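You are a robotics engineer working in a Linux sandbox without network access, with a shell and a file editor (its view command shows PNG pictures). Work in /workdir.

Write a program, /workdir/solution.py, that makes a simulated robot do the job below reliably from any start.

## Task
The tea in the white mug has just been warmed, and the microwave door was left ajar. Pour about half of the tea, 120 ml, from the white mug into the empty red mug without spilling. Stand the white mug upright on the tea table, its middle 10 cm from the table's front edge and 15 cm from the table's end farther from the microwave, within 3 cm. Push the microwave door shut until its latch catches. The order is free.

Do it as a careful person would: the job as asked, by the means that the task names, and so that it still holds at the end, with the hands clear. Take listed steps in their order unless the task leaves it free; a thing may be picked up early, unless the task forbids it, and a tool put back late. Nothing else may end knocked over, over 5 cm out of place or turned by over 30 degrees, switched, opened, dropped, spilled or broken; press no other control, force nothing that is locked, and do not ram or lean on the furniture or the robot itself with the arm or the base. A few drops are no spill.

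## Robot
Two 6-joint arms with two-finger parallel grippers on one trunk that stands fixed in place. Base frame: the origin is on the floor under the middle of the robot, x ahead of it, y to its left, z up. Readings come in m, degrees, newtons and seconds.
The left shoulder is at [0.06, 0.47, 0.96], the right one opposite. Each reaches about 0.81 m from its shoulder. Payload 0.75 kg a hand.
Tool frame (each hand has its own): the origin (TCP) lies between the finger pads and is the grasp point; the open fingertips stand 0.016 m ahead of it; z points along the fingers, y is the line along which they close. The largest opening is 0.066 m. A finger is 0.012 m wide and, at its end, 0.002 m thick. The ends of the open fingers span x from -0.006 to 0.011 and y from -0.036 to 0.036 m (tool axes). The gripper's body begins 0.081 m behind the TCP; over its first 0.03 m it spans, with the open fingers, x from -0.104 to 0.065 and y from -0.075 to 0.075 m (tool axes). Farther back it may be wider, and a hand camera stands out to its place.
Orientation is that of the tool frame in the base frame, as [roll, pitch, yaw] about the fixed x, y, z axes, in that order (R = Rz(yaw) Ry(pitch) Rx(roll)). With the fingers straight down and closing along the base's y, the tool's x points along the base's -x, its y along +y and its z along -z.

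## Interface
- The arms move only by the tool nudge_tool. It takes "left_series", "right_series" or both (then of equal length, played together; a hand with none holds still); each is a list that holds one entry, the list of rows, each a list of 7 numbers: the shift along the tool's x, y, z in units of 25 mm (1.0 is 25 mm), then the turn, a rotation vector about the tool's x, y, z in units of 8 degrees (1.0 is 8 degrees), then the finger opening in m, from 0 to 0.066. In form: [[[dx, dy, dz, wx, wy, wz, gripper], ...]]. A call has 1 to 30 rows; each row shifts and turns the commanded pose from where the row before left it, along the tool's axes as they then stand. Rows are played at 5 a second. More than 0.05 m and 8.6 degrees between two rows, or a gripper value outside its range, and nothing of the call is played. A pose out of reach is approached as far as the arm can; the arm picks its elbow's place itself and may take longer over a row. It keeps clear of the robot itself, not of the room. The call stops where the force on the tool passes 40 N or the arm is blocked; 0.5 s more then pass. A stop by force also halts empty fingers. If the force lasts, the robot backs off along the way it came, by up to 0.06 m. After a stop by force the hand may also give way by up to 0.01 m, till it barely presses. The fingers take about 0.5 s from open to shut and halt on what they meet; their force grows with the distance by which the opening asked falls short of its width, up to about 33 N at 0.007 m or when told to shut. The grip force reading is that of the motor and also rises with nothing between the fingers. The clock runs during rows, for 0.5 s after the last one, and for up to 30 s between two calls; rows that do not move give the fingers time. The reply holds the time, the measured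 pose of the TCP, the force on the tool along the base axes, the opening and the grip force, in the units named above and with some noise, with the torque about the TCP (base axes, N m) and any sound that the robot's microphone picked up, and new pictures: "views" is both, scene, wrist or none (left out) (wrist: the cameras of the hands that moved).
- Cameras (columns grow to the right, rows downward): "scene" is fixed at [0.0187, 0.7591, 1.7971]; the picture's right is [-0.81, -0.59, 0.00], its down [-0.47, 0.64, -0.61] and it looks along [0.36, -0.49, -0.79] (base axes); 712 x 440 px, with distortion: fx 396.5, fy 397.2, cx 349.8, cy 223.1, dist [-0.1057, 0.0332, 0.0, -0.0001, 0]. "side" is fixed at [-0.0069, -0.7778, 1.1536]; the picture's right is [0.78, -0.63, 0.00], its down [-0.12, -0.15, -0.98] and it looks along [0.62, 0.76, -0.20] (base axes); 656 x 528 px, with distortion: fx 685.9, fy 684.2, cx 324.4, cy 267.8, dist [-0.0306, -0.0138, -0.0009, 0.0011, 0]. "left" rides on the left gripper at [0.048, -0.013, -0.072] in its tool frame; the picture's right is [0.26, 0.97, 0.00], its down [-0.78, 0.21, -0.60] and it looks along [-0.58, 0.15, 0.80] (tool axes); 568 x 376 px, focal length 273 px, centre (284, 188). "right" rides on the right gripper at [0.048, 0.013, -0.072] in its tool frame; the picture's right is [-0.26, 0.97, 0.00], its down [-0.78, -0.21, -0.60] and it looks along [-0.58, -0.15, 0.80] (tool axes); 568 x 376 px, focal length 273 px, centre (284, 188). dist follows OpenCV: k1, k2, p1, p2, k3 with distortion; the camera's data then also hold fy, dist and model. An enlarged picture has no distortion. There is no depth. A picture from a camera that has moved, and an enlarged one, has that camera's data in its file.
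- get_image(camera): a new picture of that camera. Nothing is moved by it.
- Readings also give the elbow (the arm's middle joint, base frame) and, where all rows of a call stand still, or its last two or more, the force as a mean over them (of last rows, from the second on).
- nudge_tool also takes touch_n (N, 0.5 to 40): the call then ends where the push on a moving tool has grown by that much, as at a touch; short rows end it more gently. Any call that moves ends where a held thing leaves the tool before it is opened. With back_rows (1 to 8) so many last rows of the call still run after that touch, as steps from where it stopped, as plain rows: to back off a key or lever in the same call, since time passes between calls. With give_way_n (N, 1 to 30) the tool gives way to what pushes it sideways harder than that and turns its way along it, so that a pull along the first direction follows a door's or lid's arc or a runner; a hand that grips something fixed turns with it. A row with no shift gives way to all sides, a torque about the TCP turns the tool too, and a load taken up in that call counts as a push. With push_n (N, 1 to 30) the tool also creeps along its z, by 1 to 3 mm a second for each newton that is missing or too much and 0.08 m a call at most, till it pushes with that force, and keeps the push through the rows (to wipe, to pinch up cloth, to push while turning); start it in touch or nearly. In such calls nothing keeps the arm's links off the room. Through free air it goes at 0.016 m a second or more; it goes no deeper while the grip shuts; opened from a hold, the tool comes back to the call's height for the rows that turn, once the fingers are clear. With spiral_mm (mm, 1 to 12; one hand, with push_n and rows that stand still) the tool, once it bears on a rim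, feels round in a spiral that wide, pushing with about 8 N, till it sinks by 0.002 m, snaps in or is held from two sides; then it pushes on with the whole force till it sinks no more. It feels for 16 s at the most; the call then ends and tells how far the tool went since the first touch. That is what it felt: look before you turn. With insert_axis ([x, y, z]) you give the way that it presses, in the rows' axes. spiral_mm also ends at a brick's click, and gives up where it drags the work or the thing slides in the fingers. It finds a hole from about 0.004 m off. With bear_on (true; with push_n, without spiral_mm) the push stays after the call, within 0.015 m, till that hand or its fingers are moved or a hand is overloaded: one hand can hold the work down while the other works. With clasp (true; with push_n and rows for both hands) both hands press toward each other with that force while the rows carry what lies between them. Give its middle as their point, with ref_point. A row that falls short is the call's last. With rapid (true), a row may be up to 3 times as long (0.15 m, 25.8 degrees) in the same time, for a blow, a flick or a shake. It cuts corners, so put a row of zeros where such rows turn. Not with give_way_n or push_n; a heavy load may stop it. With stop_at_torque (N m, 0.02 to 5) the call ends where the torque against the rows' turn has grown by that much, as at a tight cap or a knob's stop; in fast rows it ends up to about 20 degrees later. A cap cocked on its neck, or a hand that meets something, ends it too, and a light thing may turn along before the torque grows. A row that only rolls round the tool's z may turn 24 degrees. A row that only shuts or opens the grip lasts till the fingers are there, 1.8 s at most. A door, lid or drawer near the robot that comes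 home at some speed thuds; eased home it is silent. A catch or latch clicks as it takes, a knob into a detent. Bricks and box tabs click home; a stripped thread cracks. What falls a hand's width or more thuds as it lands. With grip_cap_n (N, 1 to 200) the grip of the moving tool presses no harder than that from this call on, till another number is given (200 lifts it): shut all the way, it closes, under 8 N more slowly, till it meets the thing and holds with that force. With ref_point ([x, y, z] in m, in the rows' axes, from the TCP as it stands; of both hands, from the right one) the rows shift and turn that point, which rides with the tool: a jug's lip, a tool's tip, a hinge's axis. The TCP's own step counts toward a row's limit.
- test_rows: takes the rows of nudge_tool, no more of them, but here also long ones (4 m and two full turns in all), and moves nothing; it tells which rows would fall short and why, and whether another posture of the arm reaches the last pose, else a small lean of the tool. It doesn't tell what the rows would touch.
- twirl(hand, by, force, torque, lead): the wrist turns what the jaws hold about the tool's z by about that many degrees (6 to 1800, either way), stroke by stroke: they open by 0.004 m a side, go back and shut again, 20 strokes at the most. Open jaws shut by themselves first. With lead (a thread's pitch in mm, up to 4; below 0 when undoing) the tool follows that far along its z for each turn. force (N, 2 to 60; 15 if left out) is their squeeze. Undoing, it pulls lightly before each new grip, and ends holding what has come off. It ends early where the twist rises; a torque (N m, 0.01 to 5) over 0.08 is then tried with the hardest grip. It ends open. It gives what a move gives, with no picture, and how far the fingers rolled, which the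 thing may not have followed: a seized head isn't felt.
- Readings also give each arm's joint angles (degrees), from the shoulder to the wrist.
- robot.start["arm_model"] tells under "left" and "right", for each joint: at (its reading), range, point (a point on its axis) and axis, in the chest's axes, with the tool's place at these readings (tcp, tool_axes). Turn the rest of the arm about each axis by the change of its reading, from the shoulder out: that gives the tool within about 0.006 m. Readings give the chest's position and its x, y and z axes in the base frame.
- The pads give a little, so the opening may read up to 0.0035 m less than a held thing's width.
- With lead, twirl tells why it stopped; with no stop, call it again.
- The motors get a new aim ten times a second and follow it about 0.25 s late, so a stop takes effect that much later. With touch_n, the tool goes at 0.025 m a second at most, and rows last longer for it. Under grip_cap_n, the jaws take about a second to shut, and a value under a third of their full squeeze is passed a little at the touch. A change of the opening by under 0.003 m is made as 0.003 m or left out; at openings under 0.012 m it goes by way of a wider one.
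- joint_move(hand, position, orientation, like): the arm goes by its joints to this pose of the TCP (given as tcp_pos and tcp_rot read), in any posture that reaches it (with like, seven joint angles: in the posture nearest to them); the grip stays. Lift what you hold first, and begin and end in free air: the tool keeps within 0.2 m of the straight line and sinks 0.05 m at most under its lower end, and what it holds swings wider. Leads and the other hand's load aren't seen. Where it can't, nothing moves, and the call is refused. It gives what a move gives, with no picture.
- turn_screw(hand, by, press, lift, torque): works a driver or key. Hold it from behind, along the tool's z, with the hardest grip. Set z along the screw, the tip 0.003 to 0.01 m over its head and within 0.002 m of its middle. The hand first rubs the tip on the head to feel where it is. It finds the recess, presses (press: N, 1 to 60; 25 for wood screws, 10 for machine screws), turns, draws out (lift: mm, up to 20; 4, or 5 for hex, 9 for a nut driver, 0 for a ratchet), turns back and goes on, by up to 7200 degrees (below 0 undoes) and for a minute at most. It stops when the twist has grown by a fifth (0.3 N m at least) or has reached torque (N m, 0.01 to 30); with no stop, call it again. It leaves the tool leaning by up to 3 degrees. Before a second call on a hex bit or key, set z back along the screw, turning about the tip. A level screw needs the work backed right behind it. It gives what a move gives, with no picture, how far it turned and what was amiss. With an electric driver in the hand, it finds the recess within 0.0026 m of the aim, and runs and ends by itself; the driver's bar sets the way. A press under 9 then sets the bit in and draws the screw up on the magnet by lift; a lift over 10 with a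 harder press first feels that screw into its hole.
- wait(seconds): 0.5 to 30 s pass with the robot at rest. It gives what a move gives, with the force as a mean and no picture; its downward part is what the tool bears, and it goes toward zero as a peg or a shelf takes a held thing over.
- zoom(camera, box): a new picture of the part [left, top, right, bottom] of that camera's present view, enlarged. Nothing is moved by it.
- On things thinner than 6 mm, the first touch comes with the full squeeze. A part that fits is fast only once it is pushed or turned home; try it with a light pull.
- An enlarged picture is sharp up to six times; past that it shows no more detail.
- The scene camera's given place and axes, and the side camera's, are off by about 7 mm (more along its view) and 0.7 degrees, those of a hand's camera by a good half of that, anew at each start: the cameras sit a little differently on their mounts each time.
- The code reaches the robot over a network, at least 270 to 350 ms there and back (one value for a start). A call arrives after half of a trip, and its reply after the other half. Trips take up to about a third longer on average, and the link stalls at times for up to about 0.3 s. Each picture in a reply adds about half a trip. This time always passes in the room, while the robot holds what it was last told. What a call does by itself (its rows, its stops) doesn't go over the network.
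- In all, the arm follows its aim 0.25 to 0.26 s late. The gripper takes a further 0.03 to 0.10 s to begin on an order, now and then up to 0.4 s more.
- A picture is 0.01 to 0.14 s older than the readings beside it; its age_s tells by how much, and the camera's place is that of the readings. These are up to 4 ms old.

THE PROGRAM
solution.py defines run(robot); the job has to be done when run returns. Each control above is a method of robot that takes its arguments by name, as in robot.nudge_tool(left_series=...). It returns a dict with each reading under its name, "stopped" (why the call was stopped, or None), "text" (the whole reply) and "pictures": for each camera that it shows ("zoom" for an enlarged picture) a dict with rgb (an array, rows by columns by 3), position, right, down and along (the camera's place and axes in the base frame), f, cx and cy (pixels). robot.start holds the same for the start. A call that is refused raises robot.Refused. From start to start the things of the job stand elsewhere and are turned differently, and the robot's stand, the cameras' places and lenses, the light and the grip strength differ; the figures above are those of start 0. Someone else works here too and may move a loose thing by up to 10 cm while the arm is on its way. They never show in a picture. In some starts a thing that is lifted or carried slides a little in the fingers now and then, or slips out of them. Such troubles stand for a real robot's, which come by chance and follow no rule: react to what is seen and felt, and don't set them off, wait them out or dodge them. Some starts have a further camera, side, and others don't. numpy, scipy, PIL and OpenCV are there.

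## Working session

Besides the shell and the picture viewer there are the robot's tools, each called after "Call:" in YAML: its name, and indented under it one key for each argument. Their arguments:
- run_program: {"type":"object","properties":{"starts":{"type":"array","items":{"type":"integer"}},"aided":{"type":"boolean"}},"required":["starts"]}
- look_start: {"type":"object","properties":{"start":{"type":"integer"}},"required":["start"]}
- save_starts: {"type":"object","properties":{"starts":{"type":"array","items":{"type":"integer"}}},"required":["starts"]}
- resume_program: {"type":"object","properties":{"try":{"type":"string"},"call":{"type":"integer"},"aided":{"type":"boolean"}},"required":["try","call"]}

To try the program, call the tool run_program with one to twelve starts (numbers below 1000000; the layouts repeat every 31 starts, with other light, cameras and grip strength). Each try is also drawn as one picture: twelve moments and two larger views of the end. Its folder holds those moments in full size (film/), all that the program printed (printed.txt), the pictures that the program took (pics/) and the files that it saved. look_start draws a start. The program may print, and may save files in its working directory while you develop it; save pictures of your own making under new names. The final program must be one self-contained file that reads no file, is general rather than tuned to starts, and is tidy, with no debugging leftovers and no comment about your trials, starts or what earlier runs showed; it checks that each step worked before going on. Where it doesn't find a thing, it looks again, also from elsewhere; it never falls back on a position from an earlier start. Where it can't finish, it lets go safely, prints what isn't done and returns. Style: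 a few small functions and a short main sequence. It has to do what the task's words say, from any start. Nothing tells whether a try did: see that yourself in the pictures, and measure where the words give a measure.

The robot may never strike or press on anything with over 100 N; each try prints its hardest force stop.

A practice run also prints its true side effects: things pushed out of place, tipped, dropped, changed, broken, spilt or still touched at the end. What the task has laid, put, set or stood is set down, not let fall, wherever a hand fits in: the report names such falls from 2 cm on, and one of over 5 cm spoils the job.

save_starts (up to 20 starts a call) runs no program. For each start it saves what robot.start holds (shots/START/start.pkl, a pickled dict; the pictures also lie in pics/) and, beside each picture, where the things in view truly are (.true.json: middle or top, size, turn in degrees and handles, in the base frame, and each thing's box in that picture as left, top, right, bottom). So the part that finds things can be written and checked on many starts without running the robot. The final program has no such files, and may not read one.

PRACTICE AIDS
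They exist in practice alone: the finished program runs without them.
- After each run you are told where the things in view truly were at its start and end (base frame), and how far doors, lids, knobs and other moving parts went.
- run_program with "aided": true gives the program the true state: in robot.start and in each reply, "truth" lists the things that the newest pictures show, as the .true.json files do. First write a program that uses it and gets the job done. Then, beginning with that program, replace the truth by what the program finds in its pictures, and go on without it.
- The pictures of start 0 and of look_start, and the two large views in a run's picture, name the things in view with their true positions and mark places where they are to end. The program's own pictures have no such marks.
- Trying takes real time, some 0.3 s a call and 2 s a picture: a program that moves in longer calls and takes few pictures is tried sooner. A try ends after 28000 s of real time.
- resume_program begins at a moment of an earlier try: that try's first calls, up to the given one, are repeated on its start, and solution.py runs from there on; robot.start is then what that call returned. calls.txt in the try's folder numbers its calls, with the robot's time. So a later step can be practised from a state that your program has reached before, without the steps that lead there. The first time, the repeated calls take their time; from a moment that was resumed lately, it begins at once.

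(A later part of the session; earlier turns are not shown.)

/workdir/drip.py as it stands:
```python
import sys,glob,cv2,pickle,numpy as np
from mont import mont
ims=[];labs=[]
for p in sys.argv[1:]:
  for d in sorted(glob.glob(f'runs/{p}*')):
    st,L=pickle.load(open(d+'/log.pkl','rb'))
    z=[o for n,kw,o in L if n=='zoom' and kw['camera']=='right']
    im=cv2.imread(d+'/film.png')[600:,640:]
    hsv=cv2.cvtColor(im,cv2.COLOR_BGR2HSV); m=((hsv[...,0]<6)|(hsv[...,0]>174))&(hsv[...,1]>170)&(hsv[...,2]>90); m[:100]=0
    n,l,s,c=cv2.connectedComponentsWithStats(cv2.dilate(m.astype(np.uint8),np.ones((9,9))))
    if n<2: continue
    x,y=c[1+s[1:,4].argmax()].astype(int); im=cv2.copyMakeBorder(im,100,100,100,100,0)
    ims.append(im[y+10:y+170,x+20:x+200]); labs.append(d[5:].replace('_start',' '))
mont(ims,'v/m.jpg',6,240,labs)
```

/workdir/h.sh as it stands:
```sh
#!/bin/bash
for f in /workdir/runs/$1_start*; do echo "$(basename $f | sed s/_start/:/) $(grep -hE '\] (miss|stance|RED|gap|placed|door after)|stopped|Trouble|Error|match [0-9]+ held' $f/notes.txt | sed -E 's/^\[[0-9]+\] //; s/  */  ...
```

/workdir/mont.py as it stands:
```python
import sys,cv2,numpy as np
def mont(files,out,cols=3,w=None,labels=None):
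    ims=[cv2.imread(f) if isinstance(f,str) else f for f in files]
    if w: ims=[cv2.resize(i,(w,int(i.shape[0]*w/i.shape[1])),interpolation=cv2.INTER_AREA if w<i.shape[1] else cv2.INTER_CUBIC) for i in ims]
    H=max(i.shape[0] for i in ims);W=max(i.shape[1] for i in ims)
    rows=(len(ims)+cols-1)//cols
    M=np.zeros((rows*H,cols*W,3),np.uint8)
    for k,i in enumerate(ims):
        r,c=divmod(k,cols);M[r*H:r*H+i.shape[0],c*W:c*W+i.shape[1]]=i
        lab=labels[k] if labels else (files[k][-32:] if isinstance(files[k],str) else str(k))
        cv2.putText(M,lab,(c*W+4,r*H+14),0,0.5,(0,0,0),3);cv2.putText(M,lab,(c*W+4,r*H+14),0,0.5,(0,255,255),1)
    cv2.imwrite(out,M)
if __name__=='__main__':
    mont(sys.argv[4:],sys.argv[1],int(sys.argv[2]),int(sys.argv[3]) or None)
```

Call:
run_program:
  starts: [170,171,173,174,176,177,178,179,181,182,184,185]

```text
start 170: the program ran to its end; ended at 163 s after 93 calls; force stops 0; side effects: none; picture: runs/034_start170/film.png
truly, at the start (base frame, m): mug middle [0.531, 0.229, 0.827], turned 180.0 degrees; mug middle [0.52, 0.104, 0.827], turned 28.0 degrees; tea table top [0.56, 0.0, 0.78], turned 90.0 degrees; microwave door middle [0.602, -0.079, 0.916], turned to 20.0 degrees (shut 0.0, open 100.0); teaspoon middle [0.51, -0.115, 0.787], turned -90.0 degrees; microwave power dial middle [0.63, -0.303, 0.967], turned to 180.0 degrees (shut 0.0, open 180.0)
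truly, at the end (base frame, m): mug middle [0.551, 0.293, 0.827], turned 176.0 degrees; mug middle [0.52, 0.104, 0.827], turned 28.0 degrees; tea table top [0.56, 0.0, 0.78], turned 90.0 degrees; microwave door middle [0.658, -0.084, 0.916], turned to -0.0 degrees (shut 0.0, open 100.0); mug middle [0.8, -0.082, 1.087], turned 90.0 degrees; microwave power dial middle [0.63, -0.303, 0.967], turned to 180.0 degrees (shut 0.0, open 180.0); teaspoon middle [0.51, -0.115, 0.787], turned -90.0 degrees; microwave timer dial middle [0.63, -0.303, 0.874], turned to 0.0 degrees (shut 0.0, open 300.0); kettle switch middle [0.713, 0.243, 0.818], turned to 0.0 degrees (shut 0.0, open 14.0); microwave turntable middle [0.793, -0.092, 0.828], turned to 0.0 degrees (shut 0.0, open 90.0); kettle lid middle [0.811, 0.295, 0.995], turned to -0.0 degrees (shut 0.0, open 82.0)
truly, parts that move: microwave door turns from 0 (shut) to 100 (open) degrees: 20 at the start, -0 to 20 on the way, -0 at the end; microwave power dial turns from 0 (shut) to 180 (open) degrees: 180 at the start, 180 to 180 on the way, 180 at the end; kettle lid turns from 0 (shut) to 82 (open) degrees: -0 at the start, -0 to -0 on the way, -0 at the end; kettle switch turns from 0 (shut) to 14 (open) degrees: 0 at the start, 0 to 0 on the way, 0 at the end; microwave timer dial turns from 0 (shut) to 300 (open) degrees: 0 at the start, 0 to 0 on the way, 0 at the end; microwave turntable turns from 0 (shut) to 90 (open) degrees: 0 at the start, 0 to 0 on the way, 0 at the end

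start 171: the program ran to its end; ended at 145 s after 77 calls; force stops 0; side effects: none; picture: runs/034_start171/film.png
truly, at the start (base frame, m): mug middle [0.51, 0.275, 0.827], turned -180.0 degrees; mug middle [0.515, 0.143, 0.827], turned 93.0 degrees; tea table top [0.56, 0.05, 0.78], turned 90.0 degrees; microwave door middle [0.602, -0.029, 0.916], turned to 20.0 degrees (shut 0.0, open 100.0); teaspoon middle [0.51, -0.163, 0.787], turned -90.0 degrees; microwave power dial middle [0.631, -0.253, 0.967], turned to 180.0 degrees (shut 0.0, open 180.0); microwave timer dial middle [0.631, -0.253, 0.874], turned to 0.0 degrees (shut 0.0, open 300.0)
truly, at the end (base frame, m): mug middle [0.548, 0.345, 0.827], turned 177.0 degrees; mug middle [0.515, 0.143, 0.827], turned 93.0 degrees; tea table top [0.56, 0.05, 0.78], turned 90.0 degrees; microwave door middle [0.658, -0.034, 0.916], turned to -0.0 degrees (shut 0.0, open 100.0); microwave power dial middle [0.631, -0.253, 0.967], turned to 180.0 degrees (shut 0.0, open 180.0); mug middle [0.8, -0.032, 1.087], turned 90.0 degrees; microwave timer dial middle [0.631, -0.253, 0.874], turned to 0.0 degrees (shut 0.0, open 300.0); teaspoon middle [0.51, -0.163, 0.787], turned -90.0 degrees; kettle switch middle [0.713, 0.293, 0.818], turned to 0.0 degrees (shut 0.0, open 14.0); microwave turntable middle [0.794, -0.042, 0.828], turned to 0.0 degrees (shut 0.0, open 90.0); kettle lid middle [0.81, 0.345, 0.995], turned to -0.0 degrees (shut 0.0, open 82.0)
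truly, parts that move: microwave door turns from 0 (shut) to 100 (open) degrees: 20 at the start, -0 to 20 on the way, -0 at the end; microwave power dial turns from 0 (shut) to 180 (open) degrees: 180 at the start, 180 to 180 on the way, 180 at the end; microwave timer dial turns from 0 (shut) to 300 (open) degrees: 0 at the start, 0 to 0 on the way, 0 at the end; kettle lid turns from 0 (shut) to 82 (open) degrees: -0 at the start, -0 to -0 on the way, -0 at the end; kettle switch turns from 0 (shut) to 14 (open) degrees: 0 at the start, 0 to 0 on the way, 0 at the end; microwave turntable turns from 0 (shut) to 90 (open) degrees: 0 at the start, 0 to 0 on the way, 0 at the end

start 173: the program ran to its end; ended at 150 s after 78 calls; force stops 0; side effects: none; picture: runs/034_start173/film.png
truly, at the start (base frame, m): mug middle [0.531, 0.285, 0.827], turned 180.0 degrees; mug middle [0.591, 0.124, 0.827], turned 43.0 degrees; tea table top [0.56, 0.0, 0.78], turned 90.0 degrees; microwave door middle [0.602, -0.079, 0.916], turned to 20.0 degrees (shut 0.0, open 100.0); microwave power dial middle [0.63, -0.303, 0.967], turned to 180.0 degrees (shut 0.0, open 180.0); teaspoon middle [0.542, -0.08, 0.787], turned -90.0 degrees; microwave timer dial middle [0.63, -0.303, 0.874], turned to 0.0 degrees (shut 0.0, open 300.0)
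truly, at the end (base frame, m): mug middle [0.55, 0.295, 0.827], turned 177.0 degrees; mug middle [0.591, 0.124, 0.827], turned 43.0 degrees; tea table top [0.56, 0.0, 0.78], turned 90.0 degrees; microwave door middle [0.658, -0.084, 0.916], turned to -0.0 degrees (shut 0.0, open 100.0); mug middle [0.8, -0.082, 1.087], turned 90.0 degrees; microwave power dial middle [0.63, -0.303, 0.967], turned to 180.0 degrees (shut 0.0, open 180.0); teaspoon middle [0.542, -0.08, 0.787], turned -90.0 degrees; microwave timer dial middle [0.63, -0.303, 0.874], turned to 0.0 degrees (shut 0.0, open 300.0); microwave turntable middle [0.793, -0.092, 0.828], turned to 0.0 degrees (shut 0.0, open 90.0); kettle switch middle [0.713, 0.243, 0.818], turned to 0.0 degrees (shut 0.0, open 14.0); kettle lid middle [0.811, 0.295, 0.995], turned to -0.0 degrees (shut 0.0, open 82.0)
truly, parts that move: microwave door turns from 0 (shut) to 100 (open) degrees: 20 at the start, -0 to 20 on the way, -0 at the end; microwave power dial turns from 0 (shut) to 180 (open) degrees: 180 at the start, 180 to 180 on the way, 180 at the end; microwave timer dial turns from 0 (shut) to 300 (open) degrees: 0 at the start, 0 to 0 on the way, 0 at the end; kettle lid turns from 0 (shut) to 82 (open) degrees: -0 at the start, -0 to -0 on the way, -0 at the end; kettle switch turns from 0 (shut) to 14 (open) degrees: 0 at the start, 0 to 0 on the way, 0 at the end; microwave turntable turns from 0 (shut) to 90 (open) degrees: 0 at the start, 0 to 0 on the way, 0 at the end

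start 174: the program ran to its end; ended at 151 s after 83 calls; force stops 0; side effects: none; picture: runs/034_start174/film.png
truly, at the start (base frame, m): mug middle [0.512, 0.262, 0.827], turned 180.0 degrees; mug middle [0.502, 0.098, 0.827], turned 98.0 degrees; tea table top [0.56, 0.05, 0.78], turned 90.0 degrees; microwave door middle [0.602, -0.029, 0.916], turned to 20.0 degrees (shut 0.0, open 100.0); teaspoon middle [0.51, -0.12, 0.787], turned -90.0 degrees; microwave power dial middle [0.63, -0.253, 0.967], turned to 180.0 degrees (shut 0.0, open 180.0); microwave timer dial middle [0.63, -0.253, 0.874], turned to 0.0 degrees (shut 0.0, open 300.0)
truly, at the end (base frame, m): mug middle [0.55, 0.342, 0.827], turned -179.0 degrees; mug middle [0.502, 0.098, 0.827], turned 98.0 degrees; tea table top [0.56, 0.05, 0.78], turned 90.0 degrees; microwave door middle [0.658, -0.034, 0.916], turned to -0.0 degrees (shut 0.0, open 100.0); microwave power dial middle [0.63, -0.253, 0.967], turned to 180.0 degrees (shut 0.0, open 180.0); mug middle [0.8, -0.032, 1.087], turned 90.0 degrees; teaspoon middle [0.51, -0.12, 0.787], turned -90.0 degrees; microwave timer dial middle [0.63, -0.253, 0.874], turned to 0.0 degrees (shut 0.0, open 300.0); kettle switch middle [0.713, 0.293, 0.818], turned to 0.0 degrees (shut 0.0, open 14.0); sponge middle [0.611, -0.324, 0.796]; kettle lid middle [0.811, 0.345, 0.995], turned to -0.0 degrees (shut 0.0, open 82.0)
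truly, parts that move: microwave door turns from 0 (shut) to 100 (open) degrees: 20 at the start, -0 to 20 on the way, -0 at the end; microwave power dial turns from 0 (shut) to 180 (open) degrees: 180 at the start, 180 to 180 on the way, 180 at the end; microwave timer dial turns from 0 (shut) to 300 (open) degrees: 0 at the start, 0 to 0 on the way, 0 at the end; kettle lid turns from 0 (shut) to 82 (open) degrees: -0 at the start, -0 to -0 on the way, -0 at the end; kettle switch turns from 0 (shut) to 14 (open) degrees: 0 at the start, 0 to 0 on the way, 0 at the end; microwave turntable turns from 0 (shut) to 90 (open) degrees: 0 at the start, 0 to 0 on the way, 0 at the end

start 176: the program ran to its end; ended at 149 s after 78 calls; force stops 0; side effects: none; picture: runs/034_start176/film.png
truly, at the start (base frame, m): mug middle [0.521, 0.255, 0.827], turned 180.0 degrees; mug middle [0.553, 0.028, 0.827], turned -141.0 degrees; tea table top [0.56, 0.0, 0.78], turned 90.0 degrees; microwave door middle [0.602, -0.079, 0.916], turned to 20.0 degrees (shut 0.0, open 100.0); teaspoon middle [0.51, -0.15, 0.787], turned -90.0 degrees; microwave power dial middle [0.63, -0.303, 0.967], turned to 180.0 degrees (shut 0.0, open 180.0); microwave timer dial middle [0.63, -0.303, 0.874], turned to 0.0 degrees (shut 0.0, open 300.0)
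truly, at the end (base frame, m): mug middle [0.551, 0.291, 0.827], turned 177.0 degrees; mug middle [0.553, 0.028, 0.827], turned -141.0 degrees; tea table top [0.56, 0.0, 0.78], turned 90.0 degrees; microwave door middle [0.658, -0.084, 0.916], turned to -0.0 degrees (shut 0.0, open 100.0); microwave power dial middle [0.63, -0.303, 0.967], turned to 180.0 degrees (shut 0.0, open 180.0); mug middle [0.8, -0.082, 1.087], turned 90.0 degrees; microwave timer dial middle [0.63, -0.303, 0.874], turned to 0.0 degrees (shut 0.0, open 300.0); teaspoon middle [0.51, -0.15, 0.787], turned -90.0 degrees; microwave turntable middle [0.793, -0.092, 0.828], turned to 0.0 degrees (shut 0.0, open 90.0); kettle switch middle [0.713, 0.243, 0.818], turned to 0.0 degrees (shut 0.0, open 14.0); sponge middle [0.611, -0.374, 0.796]; kettle lid middle [0.811, 0.295, 0.995], turned to -0.0 degrees (shut 0.0, open 82.0)
truly, parts that move: microwave door turns from 0 (shut) to 100 (open) degrees: 20 at the start, -0 to 20 on the way, -0 at the end; microwave power dial turns from 0 (shut) to 180 (open) degrees: 180 at the start, 180 to 180 on the way, 180 at the end; microwave timer dial turns from 0 (shut) to 300 (open) degrees: 0 at the start, 0 to 0 on the way, 0 at the end; kettle lid turns from 0 (shut) to 82 (open) degrees: -0 at the start, -0 to -0 on the way, -0 at the end; kettle switch turns from 0 (shut) to 14 (open) degrees: 0 at the start, 0 to 0 on the way, 0 at the end; microwave turntable turns from 0 (shut) to 90 (open) degrees: 0 at the start, 0 to 0 on the way, 0 at the end

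start 177: the program ran to its end; ended at 156 s after 80 calls; force stops 0; side effects: none; picture: runs/034_start177/film.png
truly, at the start (base frame, m): mug middle [0.52, 0.154, 0.827], turned 180.0 degrees; mug middle [0.534, 0.002, 0.827], turned -66.0 degrees; tea table top [0.56, 0.0, 0.78], turned 90.0 degrees; microwave door middle [0.602, -0.079, 0.916], turned to 20.0 degrees (shut 0.0, open 100.0); teaspoon middle [0.51, -0.191, 0.787], turned -90.0 degrees; microwave power dial middle [0.63, -0.303, 0.967], turned to 180.0 degrees (shut 0.0, open 180.0)
truly, at the end (base frame, m): mug middle [0.548, 0.287, 0.827], turned 177.0 degrees; mug middle [0.534, 0.002, 0.827], turned -65.0 degrees; tea table top [0.56, 0.0, 0.78], turned 90.0 degrees; microwave door middle [0.658, -0.084, 0.916], turned to -0.0 degrees (shut 0.0, open 100.0); microwave power dial middle [0.63, -0.303, 0.967], turned to 180.0 degrees (shut 0.0, open 180.0); mug middle [0.8, -0.082, 1.087], turned 90.0 degrees; microwave timer dial middle [0.63, -0.303, 0.874], turned to 0.0 degrees (shut 0.0, open 300.0); teaspoon middle [0.51, -0.191, 0.787], turned -90.0 degrees; microwave turntable middle [0.793, -0.092, 0.828], turned to 0.0 degrees (shut 0.0, open 90.0); sponge middle [0.611, -0.374, 0.796]; kettle switch middle [0.713, 0.243, 0.818], turned to 0.0 degrees (shut 0.0, open 14.0); kettle lid middle [0.811, 0.295, 0.995], turned to -0.0 degrees (shut 0.0, open 82.0)
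truly, parts that move: microwave door turns from 0 (shut) to 100 (open) degrees: 20 at the start, -0 to 20 on the way, -0 at the end; microwave power dial turns from 0 (shut) to 180 (open) degrees: 180 at the start, 180 to 180 on the way, 180 at the end; kettle lid turns from 0 (shut) to 82 (open) degrees: -0 at the start, -0 to -0 on the way, -0 at the end; kettle switch turns from 0 (shut) to 14 (open) degrees: 0 at the start, 0 to 0 on the way, 0 at the end; microwave timer dial turns from 0 (shut) to 300 (open) degrees: 0 at the start, 0 to 0 on the way, 0 at the end; microwave turntable turns from 0 (shut) to 90 (open) degrees: 0 at the start, 0 to 0 on the way, 0 at the end

start 178: the program ran to its end; ended at 164 s after 88 calls; force stops 0; side effects: none; picture: runs/034_start178/film.png
truly, at the start (base frame, m): mug middle [0.507, 0.18, 0.827], turned -180.0 degrees; mug middle [0.533, 0.02, 0.827], turned -154.0 degrees; tea table top [0.56, 0.05, 0.78], turned 90.0 degrees; microwave door middle [0.602, -0.029, 0.916], turned to 20.0 degrees (shut 0.0, open 100.0); microwave power dial middle [0.631, -0.253, 0.967], turned to 180.0 degrees (shut 0.0, open 180.0); teaspoon middle [0.51, -0.184, 0.787], turned -90.0 degrees
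truly, at the end (base frame, m): mug middle [0.548, 0.342, 0.827], turned 175.0 degrees; mug middle [0.533, 0.02, 0.827], turned -154.0 degrees; tea table top [0.56, 0.05, 0.78], turned 90.0 degrees; microwave door middle [0.658, -0.034, 0.916], turned to -0.0 degrees (shut 0.0, open 100.0); microwave power dial middle [0.631, -0.253, 0.967], turned to 180.0 degrees (shut 0.0, open 180.0); microwave timer dial middle [0.631, -0.253, 0.874], turned to 0.0 degrees (shut 0.0, open 300.0); mug middle [0.8, -0.032, 1.087], turned 90.0 degrees; teaspoon middle [0.51, -0.184, 0.787], turned -90.0 degrees; sponge middle [0.611, -0.324, 0.796]; microwave turntable middle [0.794, -0.042, 0.828], turned to 0.0 degrees (shut 0.0, open 90.0); kettle switch middle [0.713, 0.293, 0.818], turned to 0.0 degrees (shut 0.0, open 14.0); kettle lid middle [0.81, 0.345, 0.995], turned to -0.0 degrees (shut 0.0, open 82.0)
truly, parts that move: microwave door turns from 0 (shut) to 100 (open) degrees: 20 at the start, -0 to 20 on the way, -0 at the end; microwave power dial turns from 0 (shut) to 180 (open) degrees: 180 at the start, 180 to 180 on the way, 180 at the end; kettle lid turns from 0 (shut) to 82 (open) degrees: -0 at the start, -0 to -0 on the way, -0 at the end; kettle switch turns from 0 (shut) to 14 (open) degrees: 0 at the start, 0 to 0 on the way, 0 at the end; microwave timer dial turns from 0 (shut) to 300 (open) degrees: 0 at the start, 0 to 0 on the way, 0 at the end; microwave turntable turns from 0 (shut) to 90 (open) degrees: 0 at the start, 0 to 0 on the way, 0 at the end

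start 179: the program ran to its end; ended at 162 s after 86 calls; force stops 0; side effects: none; picture: runs/034_start179/film.png
truly, at the start (base frame, m): mug middle [0.544, 0.215, 0.827], turned 180.0 degrees; mug middle [0.557, 0.075, 0.827], turned -103.0 degrees; tea table top [0.56, 0.0, 0.78], turned 90.0 degrees; microwave door middle [0.602, -0.079, 0.916], turned to 20.0 degrees (shut 0.0, open 100.0); teaspoon middle [0.51, -0.12, 0.787], turned -90.0 degrees; microwave power dial middle [0.63, -0.303, 0.967], turned to 180.0 degrees (shut 0.0, open 180.0)
truly, at the end (base frame, m): mug middle [0.545, 0.294, 0.827], turned -178.0 degrees; mug middle [0.557, 0.075, 0.827], turned -103.0 degrees; tea table top [0.56, 0.0, 0.78], turned 90.0 degrees; microwave door middle [0.658, -0.084, 0.916], turned to -0.0 degrees (shut 0.0, open 100.0); mug middle [0.8, -0.082, 1.087], turned 90.0 degrees; microwave power dial middle [0.63, -0.303, 0.967], turned to 180.0 degrees (shut 0.0, open 180.0); teaspoon middle [0.51, -0.12, 0.787], turned -90.0 degrees; microwave timer dial middle [0.63, -0.303, 0.874], turned to 0.0 degrees (shut 0.0, open 300.0); microwave turntable middle [0.793, -0.092, 0.828], turned to 0.0 degrees (shut 0.0, open 90.0); kettle switch middle [0.713, 0.243, 0.818], turned to 0.0 degrees (shut 0.0, open 14.0); kettle lid middle [0.811, 0.295, 0.995], turned to -0.0 degrees (shut 0.0, open 82.0)
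truly, parts that move: microwave door turns from 0 (shut) to 100 (open) degrees: 20 at the start, -0 to 20 on the way, -0 at the end; microwave power dial turns from 0 (shut) to 180 (open) degrees: 180 at the start, 180 to 180 on the way, 180 at the end; kettle lid turns from 0 (shut) to 82 (open) degrees: -0 at the start, -0 to -0 on the way, -0 at the end; kettle switch turns from 0 (shut) to 14 (open) degrees: 0 at the start, 0 to 0 on the way, 0 at the end; microwave timer dial turns from 0 (shut) to 300 (open) degrees: 0 at the start, 0 to 0 on the way, 0 at the end; microwave turntable turns from 0 (shut) to 90 (open) degrees: 0 at the start, 0 to 0 on the way, 0 at the end

start 181: the program ran to its end; ended at 150 s after 78 calls; force stops 0; side effects: none; picture: runs/034_start181/film.png
truly, at the start (base frame, m): mug middle [0.524, 0.22, 0.827], turned 180.0 degrees; mug middle [0.557, 0.061, 0.827], turned -76.0 degrees; tea table top [0.56, 0.0, 0.78], turned 90.0 degrees; microwave door middle [0.602, -0.079, 0.916], turned to 20.0 degrees (shut 0.0, open 100.0); teaspoon middle [0.51, -0.124, 0.787], turned -90.0 degrees; microwave power dial middle [0.63, -0.303, 0.967], turned to 180.0 degrees (shut 0.0, open 180.0); microwave timer dial middle [0.63, -0.303, 0.874], turned to 0.0 degrees (shut 0.0, open 300.0)
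truly, at the end (base frame, m): mug middle [0.546, 0.293, 0.827], turned -178.0 degrees; mug middle [0.557, 0.061, 0.827], turned -76.0 degrees; tea table top [0.56, 0.0, 0.78], turned 90.0 degrees; microwave door middle [0.658, -0.084, 0.916], turned to -0.0 degrees (shut 0.0, open 100.0); mug middle [0.8, -0.082, 1.087], turned 90.0 degrees; microwave power dial middle [0.63, -0.303, 0.967], turned to 180.0 degrees (shut 0.0, open 180.0); teaspoon middle [0.51, -0.124, 0.787], turned -90.0 degrees; microwave timer dial middle [0.63, -0.303, 0.874], turned to 0.0 degrees (shut 0.0, open 300.0); microwave turntable middle [0.793, -0.092, 0.828], turned to 0.0 degrees (shut 0.0, open 90.0); kettle switch middle [0.713, 0.243, 0.818], turned to 0.0 degrees (shut 0.0, open 14.0); kettle lid middle [0.811, 0.295, 0.995], turned to -0.0 degrees (shut 0.0, open 82.0)
truly, parts that move: microwave door turns from 0 (shut) to 100 (open) degrees: 20 at the start, -0 to 20 on the way, -0 at the end; microwave power dial turns from 0 (shut) to 180 (open) degrees: 180 at the start, 180 to 180 on the way, 180 at the end; microwave timer dial turns from 0 (shut) to 300 (open) degrees: 0 at the start, 0 to 0 on the way, 0 at the end; kettle lid turns from 0 (shut) to 82 (open) degrees: -0 at the start, -0 to -0 on the way, -0 at the end; kettle switch turns from 0 (shut) to 14 (open) degrees: 0 at the start, 0 to 0 on the way, 0 at the end; microwave turntable turns from 0 (shut) to 90 (open) degrees: 0 at the start, 0 to 0 on the way, 0 at the end

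start 182: the program ran to its end; ended at 145 s after 85 calls; force stops 0; side effects: none; picture: runs/034_start182/film.png
truly, at the start (base frame, m): mug middle [0.546, 0.204, 0.827], turned -180.0 degrees; mug middle [0.502, 0.11, 0.827], turned -180.0 degrees; tea table top [0.56, 0.05, 0.78], turned 90.0 degrees; microwave door middle [0.602, -0.029, 0.916], turned to 20.0 degrees (shut 0.0, open 100.0); teaspoon middle [0.51, -0.07, 0.787], turned -90.0 degrees; microwave power dial middle [0.631, -0.253, 0.967], turned to 180.0 degrees (shut 0.0, open 180.0); microwave timer dial middle [0.631, -0.253, 0.874], turned to 0.0 degrees (shut 0.0, open 300.0)
truly, at the end (base frame, m): mug middle [0.547, 0.355, 0.827], turned 179.0 degrees; mug middle [0.502, 0.11, 0.827], turned -180.0 degrees; tea table top [0.56, 0.05, 0.78], turned 90.0 degrees; microwave door middle [0.658, -0.034, 0.916], turned to -0.0 degrees (shut 0.0, open 100.0); microwave power dial middle [0.631, -0.253, 0.967], turned to 180.0 degrees (shut 0.0, open 180.0); mug middle [0.8, -0.032, 1.087], turned 90.0 degrees; teaspoon middle [0.51, -0.07, 0.787], turned -90.0 degrees; microwave timer dial middle [0.631, -0.253, 0.874], turned to 0.0 degrees (shut 0.0, open 300.0); kettle switch middle [0.713, 0.293, 0.818], turned to 0.0 degrees (shut 0.0, open 14.0); microwave turntable middle [0.794, -0.042, 0.828], turned to 0.0 degrees (shut 0.0, open 90.0)
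truly, parts that move: microwave door turns from 0 (shut) to 100 (open) degrees: 20 at the start, -0 to 20 on the way, -0 at the end; microwave power dial turns from 0 (shut) to 180 (open) degrees: 180 at the start, 180 to 180 on the way, 180 at the end; microwave timer dial turns from 0 (shut) to 300 (open) degrees: 0 at the start, 0 to 0 on the way, 0 at the end; kettle lid turns from 0 (shut) to 82 (open) degrees: -0 at the start, -0 to -0 on the way, -0 at the end; kettle switch turns from 0 (shut) to 14 (open) degrees: 0 at the start, 0 to 0 on the way, 0 at the end; microwave turntable turns from 0 (shut) to 90 (open) degrees: 0 at the start, 0 to 0 on the way, 0 at the end
Not done: pouring the tea, because the red mug was not found.

start 184: the program ran to its end; ended at 154 s after 84 calls; force stops 0; side effects: none; picture: runs/034_start184/film.png
truly, at the start (base frame, m): mug middle [0.546, 0.218, 0.827], turned 180.0 degrees; mug middle [0.53, 0.05, 0.827], turned 15.0 degrees; tea table top [0.56, 0.05, 0.78], turned 90.0 degrees; microwave door middle [0.602, -0.029, 0.916], turned to 20.0 degrees (shut 0.0, open 100.0); teaspoon middle [0.51, -0.159, 0.787], turned -90.0 degrees; microwave power dial middle [0.63, -0.253, 0.967], turned to 180.0 degrees (shut 0.0, open 180.0); microwave timer dial middle [0.63, -0.253, 0.874], turned to 0.0 degrees (shut 0.0, open 300.0)
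truly, at the end (base frame, m): mug middle [0.549, 0.337, 0.827], turned 176.0 degrees; mug middle [0.53, 0.05, 0.827], turned 15.0 degrees; tea table top [0.56, 0.05, 0.78], turned 90.0 degrees; microwave door middle [0.658, -0.034, 0.916], turned to -0.0 degrees (shut 0.0, open 100.0); microwave power dial middle [0.63, -0.253, 0.967], turned to 180.0 degrees (shut 0.0, open 180.0); microwave timer dial middle [0.63, -0.253, 0.874], turned to 0.0 degrees (shut 0.0, open 300.0); mug middle [0.8, -0.032, 1.087], turned 90.0 degrees; teaspoon middle [0.51, -0.159, 0.787], turned -90.0 degrees; sponge middle [0.611, -0.324, 0.796]; kettle switch middle [0.713, 0.293, 0.818], turned to 0.0 degrees (shut 0.0, open 14.0); microwave turntable middle [0.793, -0.042, 0.828], turned to 0.0 degrees (shut 0.0, open 90.0); kettle lid middle [0.811, 0.345, 0.995], turned to -0.0 degrees (shut 0.0, open 82.0)
truly, parts that move: microwave door turns from 0 (shut) to 100 (open) degrees: 20 at the start, -0 to 20 on the way, -0 at the end; microwave power dial turns from 0 (shut) to 180 (open) degrees: 180 at the start, 180 to 180 on the way, 180 at the end; microwave timer dial turns from 0 (shut) to 300 (open) degrees: 0 at the start, 0 to 0 on the way, 0 at the end; kettle lid turns from 0 (shut) to 82 (open) degrees: -0 at the start, -0 to -0 on the way, -0 at the end; kettle switch turns from 0 (shut) to 14 (open) degrees: 0 at the start, 0 to 0 on the way, 0 at the end; microwave turntable turns from 0 (shut) to 90 (open) degrees: 0 at the start, 0 to 0 on the way, 0 at the end

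start 185: the program ran to its end; ended at 273 s after 147 calls; force stops 0; side effects: none; picture: runs/034_start185/film.png
truly, at the start (base frame, m): mug middle [0.523, 0.248, 0.827], turned -180.0 degrees; mug middle [0.496, 0.008, 0.827], turned -60.0 degrees; tea table top [0.56, 0.05, 0.78], turned 90.0 degrees; microwave door middle [0.602, -0.029, 0.916], turned to 20.0 degrees (shut 0.0, open 100.0); teaspoon middle [0.51, -0.177, 0.787], turned -90.0 degrees; microwave power dial middle [0.631, -0.253, 0.967], turned to 180.0 degrees (shut 0.0, open 180.0); microwave timer dial middle [0.631, -0.253, 0.874], turned to 0.0 degrees (shut 0.0, open 300.0)
truly, at the end (base frame, m): mug middle [0.549, 0.336, 0.827], turned -180.0 degrees; mug middle [0.496, 0.008, 0.827], turned -60.0 degrees; tea table top [0.56, 0.05, 0.78], turned 90.0 degrees; microwave door middle [0.658, -0.034, 0.916], turned to -0.0 degrees (shut 0.0, open 100.0); microwave power dial middle [0.631, -0.253, 0.967], turned to 180.0 degrees (shut 0.0, open 180.0); microwave timer dial middle [0.631, -0.253, 0.874], turned to 0.0 degrees (shut 0.0, open 300.0); teaspoon middle [0.51, -0.177, 0.787], turned -90.0 degrees; mug middle [0.8, -0.032, 1.087], turned 90.0 degrees; sponge middle [0.611, -0.324, 0.796]; kettle switch middle [0.713, 0.293, 0.818], turned to 0.0 degrees (shut 0.0, open 14.0); kettle lid middle [0.81, 0.345, 0.995], turned to -0.0 degrees (shut 0.0, open 82.0)
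truly, parts that move: microwave door turns from 0 (shut) to 100 (open) degrees: 20 at the start, -0 to 20 on the way, -0 at the end; microwave power dial turns from 0 (shut) to 180 (open) degrees: 180 at the start, 180 to 180 on the way, 180 at the end; microwave timer dial turns from 0 (shut) to 300 (open) degrees: 0 at the start, 0 to 0 on the way, 0 at the end; kettle lid turns from 0 (shut) to 82 (open) degrees: -0 at the start, -0 to -0 on the way, -0 at the end; kettle switch turns from 0 (shut) to 14 (open) degrees: 0 at the start, 0 to 0 on the way, 0 at the end; microwave turntable turns from 0 (shut) to 90 (open) degrees: 0 at the start, 0 to 0 on the way, 0 at the end
```

```bash
cd /workdir && ./h.sh 034 420; python drip.py 034; grep -vE '  mv|push|down' runs/034_start182/notes.txt | cut -c1-150 | sed -n 1,50p
```

```text
034:170 door 0 True g0.0088 s168 h0.78(2,21) [11 -30 -28] h0.77(3,20) [0 -2 -19] h0.77(3,20) [0 0 -1] RED 121 h0.84(-4,19) placed [0.0075 -0.0049]  
034:171 door -0 True g0.009 s168 h0.79(4,17) [8 -33 -31] h0.79(4,14) [1 -4 -16] h0.79(4,14) [1 2 1] RED 128 h0.85(4,12) placed [0.0036 -0.0023]  
034:173 door -0 True g0.0094 s168 h0.78(2,8) [1 -26 -29] h0.74(4,13) [3 -18 -10] h0.78(5,15) [-1 -0 0] RED 125 h0.86(0,15) placed [0.006 -0.0025]  
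034:174 door 0 True g0.0092 s168 h0.79(4,17) [9 -35 -27] h0.78(4,15) [-3 -4 -13] h0.78(4,14) [0 0 -0] RED 125 h0.85(4,12) placed [0.0071 -0.0056]  
034:176 door -0 True g0.0097 s168 h0.80(5,22) [9 -47 -26] h0.80(5,23) [-4 -3 -14] h0.84(5,23) [-1 0 1] RED 114 h0.85(2,17) placed [0.0079 -0.0075]  
034:177 door 0 True g0.0094 s168 h0.73(-4,21) [5 -31 -23] h0.82(-5,20) [-4 -2 -13] h0.79(-5,20) [0 2 0] RED 122 h0.85(-7,17) placed [0.0042 -0.0101]  
034:178 door 0 True g0.0095 s168 h0.80(3,19) [5 -40 -19] h0.75(3,19) [-5 -7 -15] h0.77(3,18) [-0 0 -0] RED 124 h0.83(1,14) placed [0.004 -0.0046]  
034:179 door 0 True g0.0097 s168 h0.79(1,4) [2 -18 -27] h0.78(2,3) [-2 -6 -12] h0.82(2,2) [1 -0 -0] RED 126 h0.87(2,4) placed [0.0015 -0.0027]  
034:181 door -0 True g0.0095 s168 h0.77(1,4) [2 -21 -26] h0.80(2,3) [-2 -8 -12] h0.80(3,7) [3 -4 1] RED 128 h0.86(4,8) placed [0.0034 -0.0039]  
034:182 door 0 True  raise Trouble("the red mug was not found") <run_path>.Trouble: the red mug was not found g0.0088 h0.83(-1,15) placed [0.0038 0.0075]  Not done: pouring the tea, because the red mug was not found.
034:184 door -0 True g0.0098 s168 h0.78(5,22) [9 -47 -22] h0.83(6,23) [-5 -6 -14] h0.81(6,23) [-0 0 -0] RED 117 h0.80(6,20) placed [0.0053 -0.0112]  
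034:185 door -1 True g0.0099 s168 h0.81(5,19) [8 -49 -19] h0.79(5,17) [-8 -4 -14] h0.79(5,17) h0.79(5,16) s168 h0.81(6,19) [-0 -29 -31] h0.78(5,17) [-2 -3 -13] h0.79(5,17) [0 -0 0] RED 119 h0.79(5,15) placed [0.0034 -0.023] g0.0093 h0.78(2,1) placed [0.0057 -0.0111]  
[0] match 0 fingers 1.00 0.97 [-0.0013 -0.0047 -0.0045  0.5054  0.2637  0.0247] 
[0] match 1 fingers 1.00 0.88 [-0.0021  0.0026  0.003  -0.2328  0.0559  0.3514] 
[2] match 2 table 0.67 0.98 [0.4452 0.5021 0.78   0.     0.     0.3338] 
[4] match 3 table 0.42 0.98 [ 0.446   0.5012  0.78    0.      0.     -0.1038] 
[6] match 4 table 0.45 0.92 [ 0.4455  0.5015  0.78    0.      0.     -0.6983] 
[6] match 5 door 0.78 0.89 [  0.6322   0.1248   0.78     0.       0.     -20.3948] 
[30] match 6 table 0.45 0.95 [ 0.4461  0.5012  0.78    0.      0.     -0.6111] 
[30] match 7 door 0.83 0.80 [ 0.6337  0.1248  0.78    0.      0.     -1.0802] 
[30] door after 0.5718 True
[32] match 8 table 0.68 0.93 [0.4484 0.4969 0.78   0.     0.     0.1776] 
[32] wall red [45. 47. 49. 50. 50. 50. 50.]
[32] match 9 red 1.00 0.58 [0.5183 0.1085 0.78   0.     0.     0.1776] 
[34] match 10 table 0.73 0.90 [0.4481 0.4957 0.78   0.     0.     0.3091] 
[34] match 11 red 1.00 0.51 [0.5175 0.1071 0.78   0.     0.     0.1776] 
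[36] match 12 table 0.71 0.98 [0.4473 0.4957 0.78   0.     0.     0.4307] 
[36] wall red [47. 48. nan nan nan nan nan]
[38] match 13 table 0.81 0.88 [0.4476 0.4959 0.78   0.     0.     0.434 ] 
[38] wall red [45. 48. 49. 51. 52. 53. 53.]
[38] match 14 red 1.00 0.56 [0.5179 0.1093 0.78   0.     0.     0.434 ] 
[40] match 15 table 0.71 0.90 [0.4473 0.4952 0.78   0.     0.     0.3212] 
[40] match 16 red 1.00 0.51 [0.5178 0.1086 0.78   0.     0.     0.434 ] 
[40] Traceback (most recent call last):
  File "solution.py", line 1034, in attempt
    step(rig)
    ~~~~^^^^^
  File "solution.py", line 941, in serve
    watch_red(rig)
    ~~~~~~~~~^^^^^
  File "solution.py", line 725, in watch_red
    raise Trouble("the red mug was not found")
<run_path>.Trouble: the red mug was not found

[42] match 17 table 0.37 0.95 [0.4487 0.4945 0.78   0.     0.     0.2354] 
[42] wall white [69. 74. 77. 77. 76. 77. 77.]
[42] match 18 white 1.00 0.89 [0.5623 0.2018 0.78   0.     0.     0.2354] 
[44] match 19 white 1.00 0.88 [0.563  0.2033 0.78   0.     0.     0.2354] 
[44] handle 26.37566 -179.8
[44] match 20 white 1.00 0.83 [   0.5631    0.2034    0.78      0.        0.     -179.0076] 
[44] level 21 white 59.25 step 24.28
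[50] match 22 white 0.73 0.87 [   0.568     0.2026    0.7802    0.        0.     -178.567 ] 
[52] match 23 white 0.88 0.84 [  0.5687   0.2023   0.7821   0.       0.     179.5098] 
[54] match 24 white 0.76 0.77 [  0.5703   0.2026   0.7831   0.       0.     178.8443] 
[62] gap 0.0088 25.1
[69] match 25 held 1.00 0.83 [   0.5661    0.3601    0.8415  -13.7619  -11.3636 -171.2036] [ 0.0036  0.0009  0.0018 -1.3422 -4.8974 15.7538]
[85] match 26 table 0.71 0.97 [ 0.4554  0.4982  0.78    0.      0.     -0.2808] 
[85] match 27 white 1.00 0.78 [  0.5675   0.3554   0.78     0.       0.     179.1223] 
[85] placed [0.0038 0.0075 0.    ]
```

View /workdir/runs/034_start182/film.png

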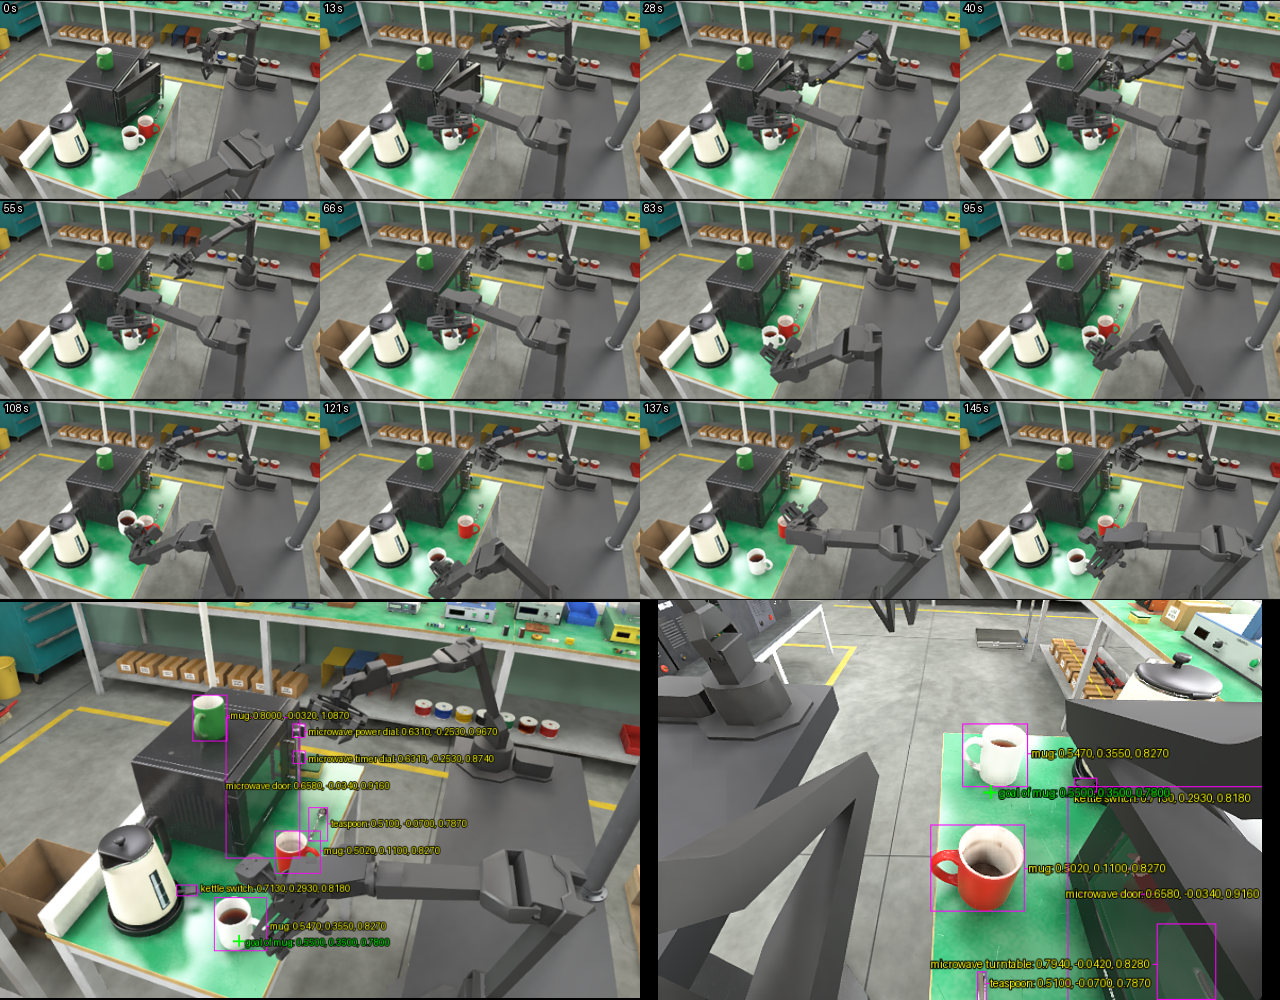

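```bash
cd /workdir && cat mont.py && python - <<'E'
import cv2
from mont import mont
ims=[cv2.imread(f'runs/034_start182/ov{i:03d}.jpg') for i in (9,11,14,16)]
mont(ims,'v/m.jpg',2,800,['9','11','14','16'])
E
grep -hE 'match [0-9]+ red' runs/03[1-4]*/notes.txt | awk '{print $5,$6}' | sort -k2 | head -60 | tr '\n' ';'; echo; grep -E 'match [0-9]+ (red|held)|miss|placed|down' runs/034_start185/notes.txt | cut -c1-130
```

```text
import sys,cv2,numpy as np
def mont(files,out,cols=3,w=None,labels=None):
    ims=[cv2.imread(f) if isinstance(f,str) else f for f in files]
    if w: ims=[cv2.resize(i,(w,int(i.shape[0]*w/i.shape[1])),interpolation=cv2.INTER_AREA if w<i.shape[1] else cv2.INTER_CUBIC) for i in ims]
    H=max(i.shape[0] for i in ims);W=max(i.shape[1] for i in ims)
    rows=(len(ims)+cols-1)//cols
    M=np.zeros((rows*H,cols*W,3),np.uint8)
    for k,i in enumerate(ims):
        r,c=divmod(k,cols);M[r*H:r*H+i.shape[0],c*W:c*W+i.shape[1]]=i
        lab=labels[k] if labels else (files[k][-32:] if isinstance(files[k],str) else str(k))
        cv2.putText(M,lab,(c*W+4,r*H+14),0,0.5,(0,0,0),3);cv2.putText(M,lab,(c*W+4,r*H+14),0,0.5,(0,255,255),1)
    cv2.imwrite(out,M)
if __name__=='__main__':
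    mont(sys.argv[4:],sys.argv[1],int(sys.argv[2]),int(sys.argv[3]) or None)
1.00 0.51;1.00 0.51;0.31 0.55;1.00 0.56;0.34 0.57;1.00 0.58;1.00 0.59;1.00 0.59;1.00 0.60;1.00 0.60;1.00 0.62;1.00 0.63;1.00 0.63;0.41 0.64;0.52 0.64;1.00 0.64;1.00 0.64;0.87 0.65;1.00 0.65;0.40 0.66;1.00 0.66;1.00 0.66;1.00 0.66;1.00 0.66;0.35 0.67;0.43 0.67;0.47 0.67;1.00 0.67;1.00 0.67;1.00 0.67;0.49 0.68;1.00 0.68;1.00 0.68;0.96 0.69;1.00 0.69;1.00 0.69;1.00 0.69;0.31 0.70;0.54 0.70;1.00 0.70;1.00 0.70;0.85 0.71;1.00 0.71;1.00 0.71;1.00 0.71;1.00 0.71;1.00 0.71;1.00 0.71;1.00 0.71;0.46 0.72;0.82 0.72;1.00 0.72;1.00 0.72;1.00 0.72;0.42 0.73;0.47 0.73;0.47 0.73;0.55 0.73;0.63 0.73;0.84 0.73;
[21] match 9 red 1.00 0.69 [0.4892 0.0224 0.78   0.     0.     0.1105] 
[23] match 11 red 1.00 0.71 [0.489  0.0218 0.78   0.     0.     0.1105] 
[53] match 20 held 1.00 0.81 [   0.4768    0.0139    0.9711  -20.6735   -5.6575 -179.6226] [ 0.0014 -0.0139 -0.0003  5.0851 -6.956
[53] match 21 red 0.97 0.78 [0.491  0.0207 0.78   0.     0.     0.1105] 
[53] miss [  8.407  -49.8148 -19.472 ]
[55] match 22 held 1.00 0.79 [   0.4585   -0.028     0.9311  -25.4558   25.9254 -169.7619] [ 0.0008 -0.0115  0.0031  5.0342 -7.466
[55] match 23 red 0.35 0.67 [0.491  0.0221 0.78   0.     0.     0.1105] 
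[55] miss [ -8.2363  -4.2011 -14.8903]
[57] match 24 held 1.00 0.79 [   0.4494   -0.0339    0.9161  -26.1034   26.5025 -169.5728] [ 0.0008 -0.0119  0.0037  5.2937 -7.287
[57] match 25 red 0.31 0.55 [0.491  0.0221 0.78   0.     0.     0.1105] 
[62] match 27 red 1.00 0.66 [ 0.4915  0.0245  0.78    0.      0.     -0.1962] 
[64] match 29 red 1.00 0.71 [ 0.4914  0.0247  0.78    0.      0.     -0.1962] 
[65] match 30 held 1.00 0.79 [   0.5642    0.3515    0.8928  -18.9002   -8.519  -172.209 ] [ 0.0056 -0.0071  0.0007  5.1897 -6.657
[68] match 31 held 1.00 0.81 [  0.4759  -0.0036   0.9755 -22.7419  -5.2237 179.8668] [ 0.0053 -0.0079  0.0021  6.2373 -6.5994 19.4
[68] match 32 red 0.84 0.73 [ 0.4892  0.025   0.78    0.      0.     -0.1962] 
[68] miss [ -0.424  -29.9364 -31.5704]
[70] match 33 held 1.00 0.78 [   0.4499   -0.0262    0.928   -26.1514   25.5618 -169.6495] [ 0.0047 -0.0091  0.0032  5.8022 -7.191
[70] match 34 red 0.41 0.64 [ 0.489   0.0264  0.78    0.      0.     -0.1962] 
[70] miss [ -2.9022  -3.0279 -13.5568]
[73] match 35 held 1.00 0.79 [   0.4466   -0.0285    0.9142  -26.3158   25.6328 -170.7196] [ 0.0047 -0.0104  0.0037  5.5706 -7.040
[73] match 36 red 0.34 0.57 [ 0.4894  0.0265  0.78    0.      0.     -0.1962] 
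[73] miss [ 0.4764 -0.2818  0.6479]
[78] match 37 red 1.00 0.81 [ 0.4884  0.0255  0.78    0.      0.     -0.1962] 
[82] match 39 held 1.00 0.79 [   0.5621    0.3484    0.837   -19.8332  -11.5993 -172.7775] [ 0.0082 -0.0082  0.0003  5.9532 -5.669
[84]   down 0.02921 0.8053 [-15.8, -1.0, 3.0]
[85]   down 0.02534 0.8003 [-13.3, -0.5, 2.0]
[86]   down 0.02035 0.7976 [4.6, 1.3, 2.4]
[87]   down 0.01758 0.7907 [-16.4, -0.4, 3.3]
[88]   down 0.01066 0.7844 [-14.2, -0.2, 2.8]
[89]   down 0.004388 0.7776 [-1.8, 0.5, 3.0]
[90]   down -0.002364 0.7769 [-13.0, -1.4, 10.9]
[99] placed [ 0.0034 -0.023   0.    ]
[130] match 50 held 1.00 0.78 [  0.5643   0.3477   0.8429 -17.1814 -13.5608 175.3559] [ 0.0077 -0.0107 -0.0006  2.1418 -2.4777  1.
[132]   down 0.02653 0.8041 [-14.5, -0.3, 2.3]
[133]   down 0.02405 0.8005 [0.6, -2.4, 2.7]
[134]   down 0.02053 0.7967 [3.8, 1.8, 1.3]
[135]   down 0.01666 0.7898 [-5.3, 1.7, 2.7]
[136]   down 0.009832 0.7845 [-14.4, -0.5, 4.7]
[137]   down 0.004499 0.7804 [-6.9, 0.3, 3.7]
[138]   down 0.0004125 0.7805 [-12.6, -0.9, 7.3]
[147] placed [ 0.0057 -0.0111  0.    ]
```

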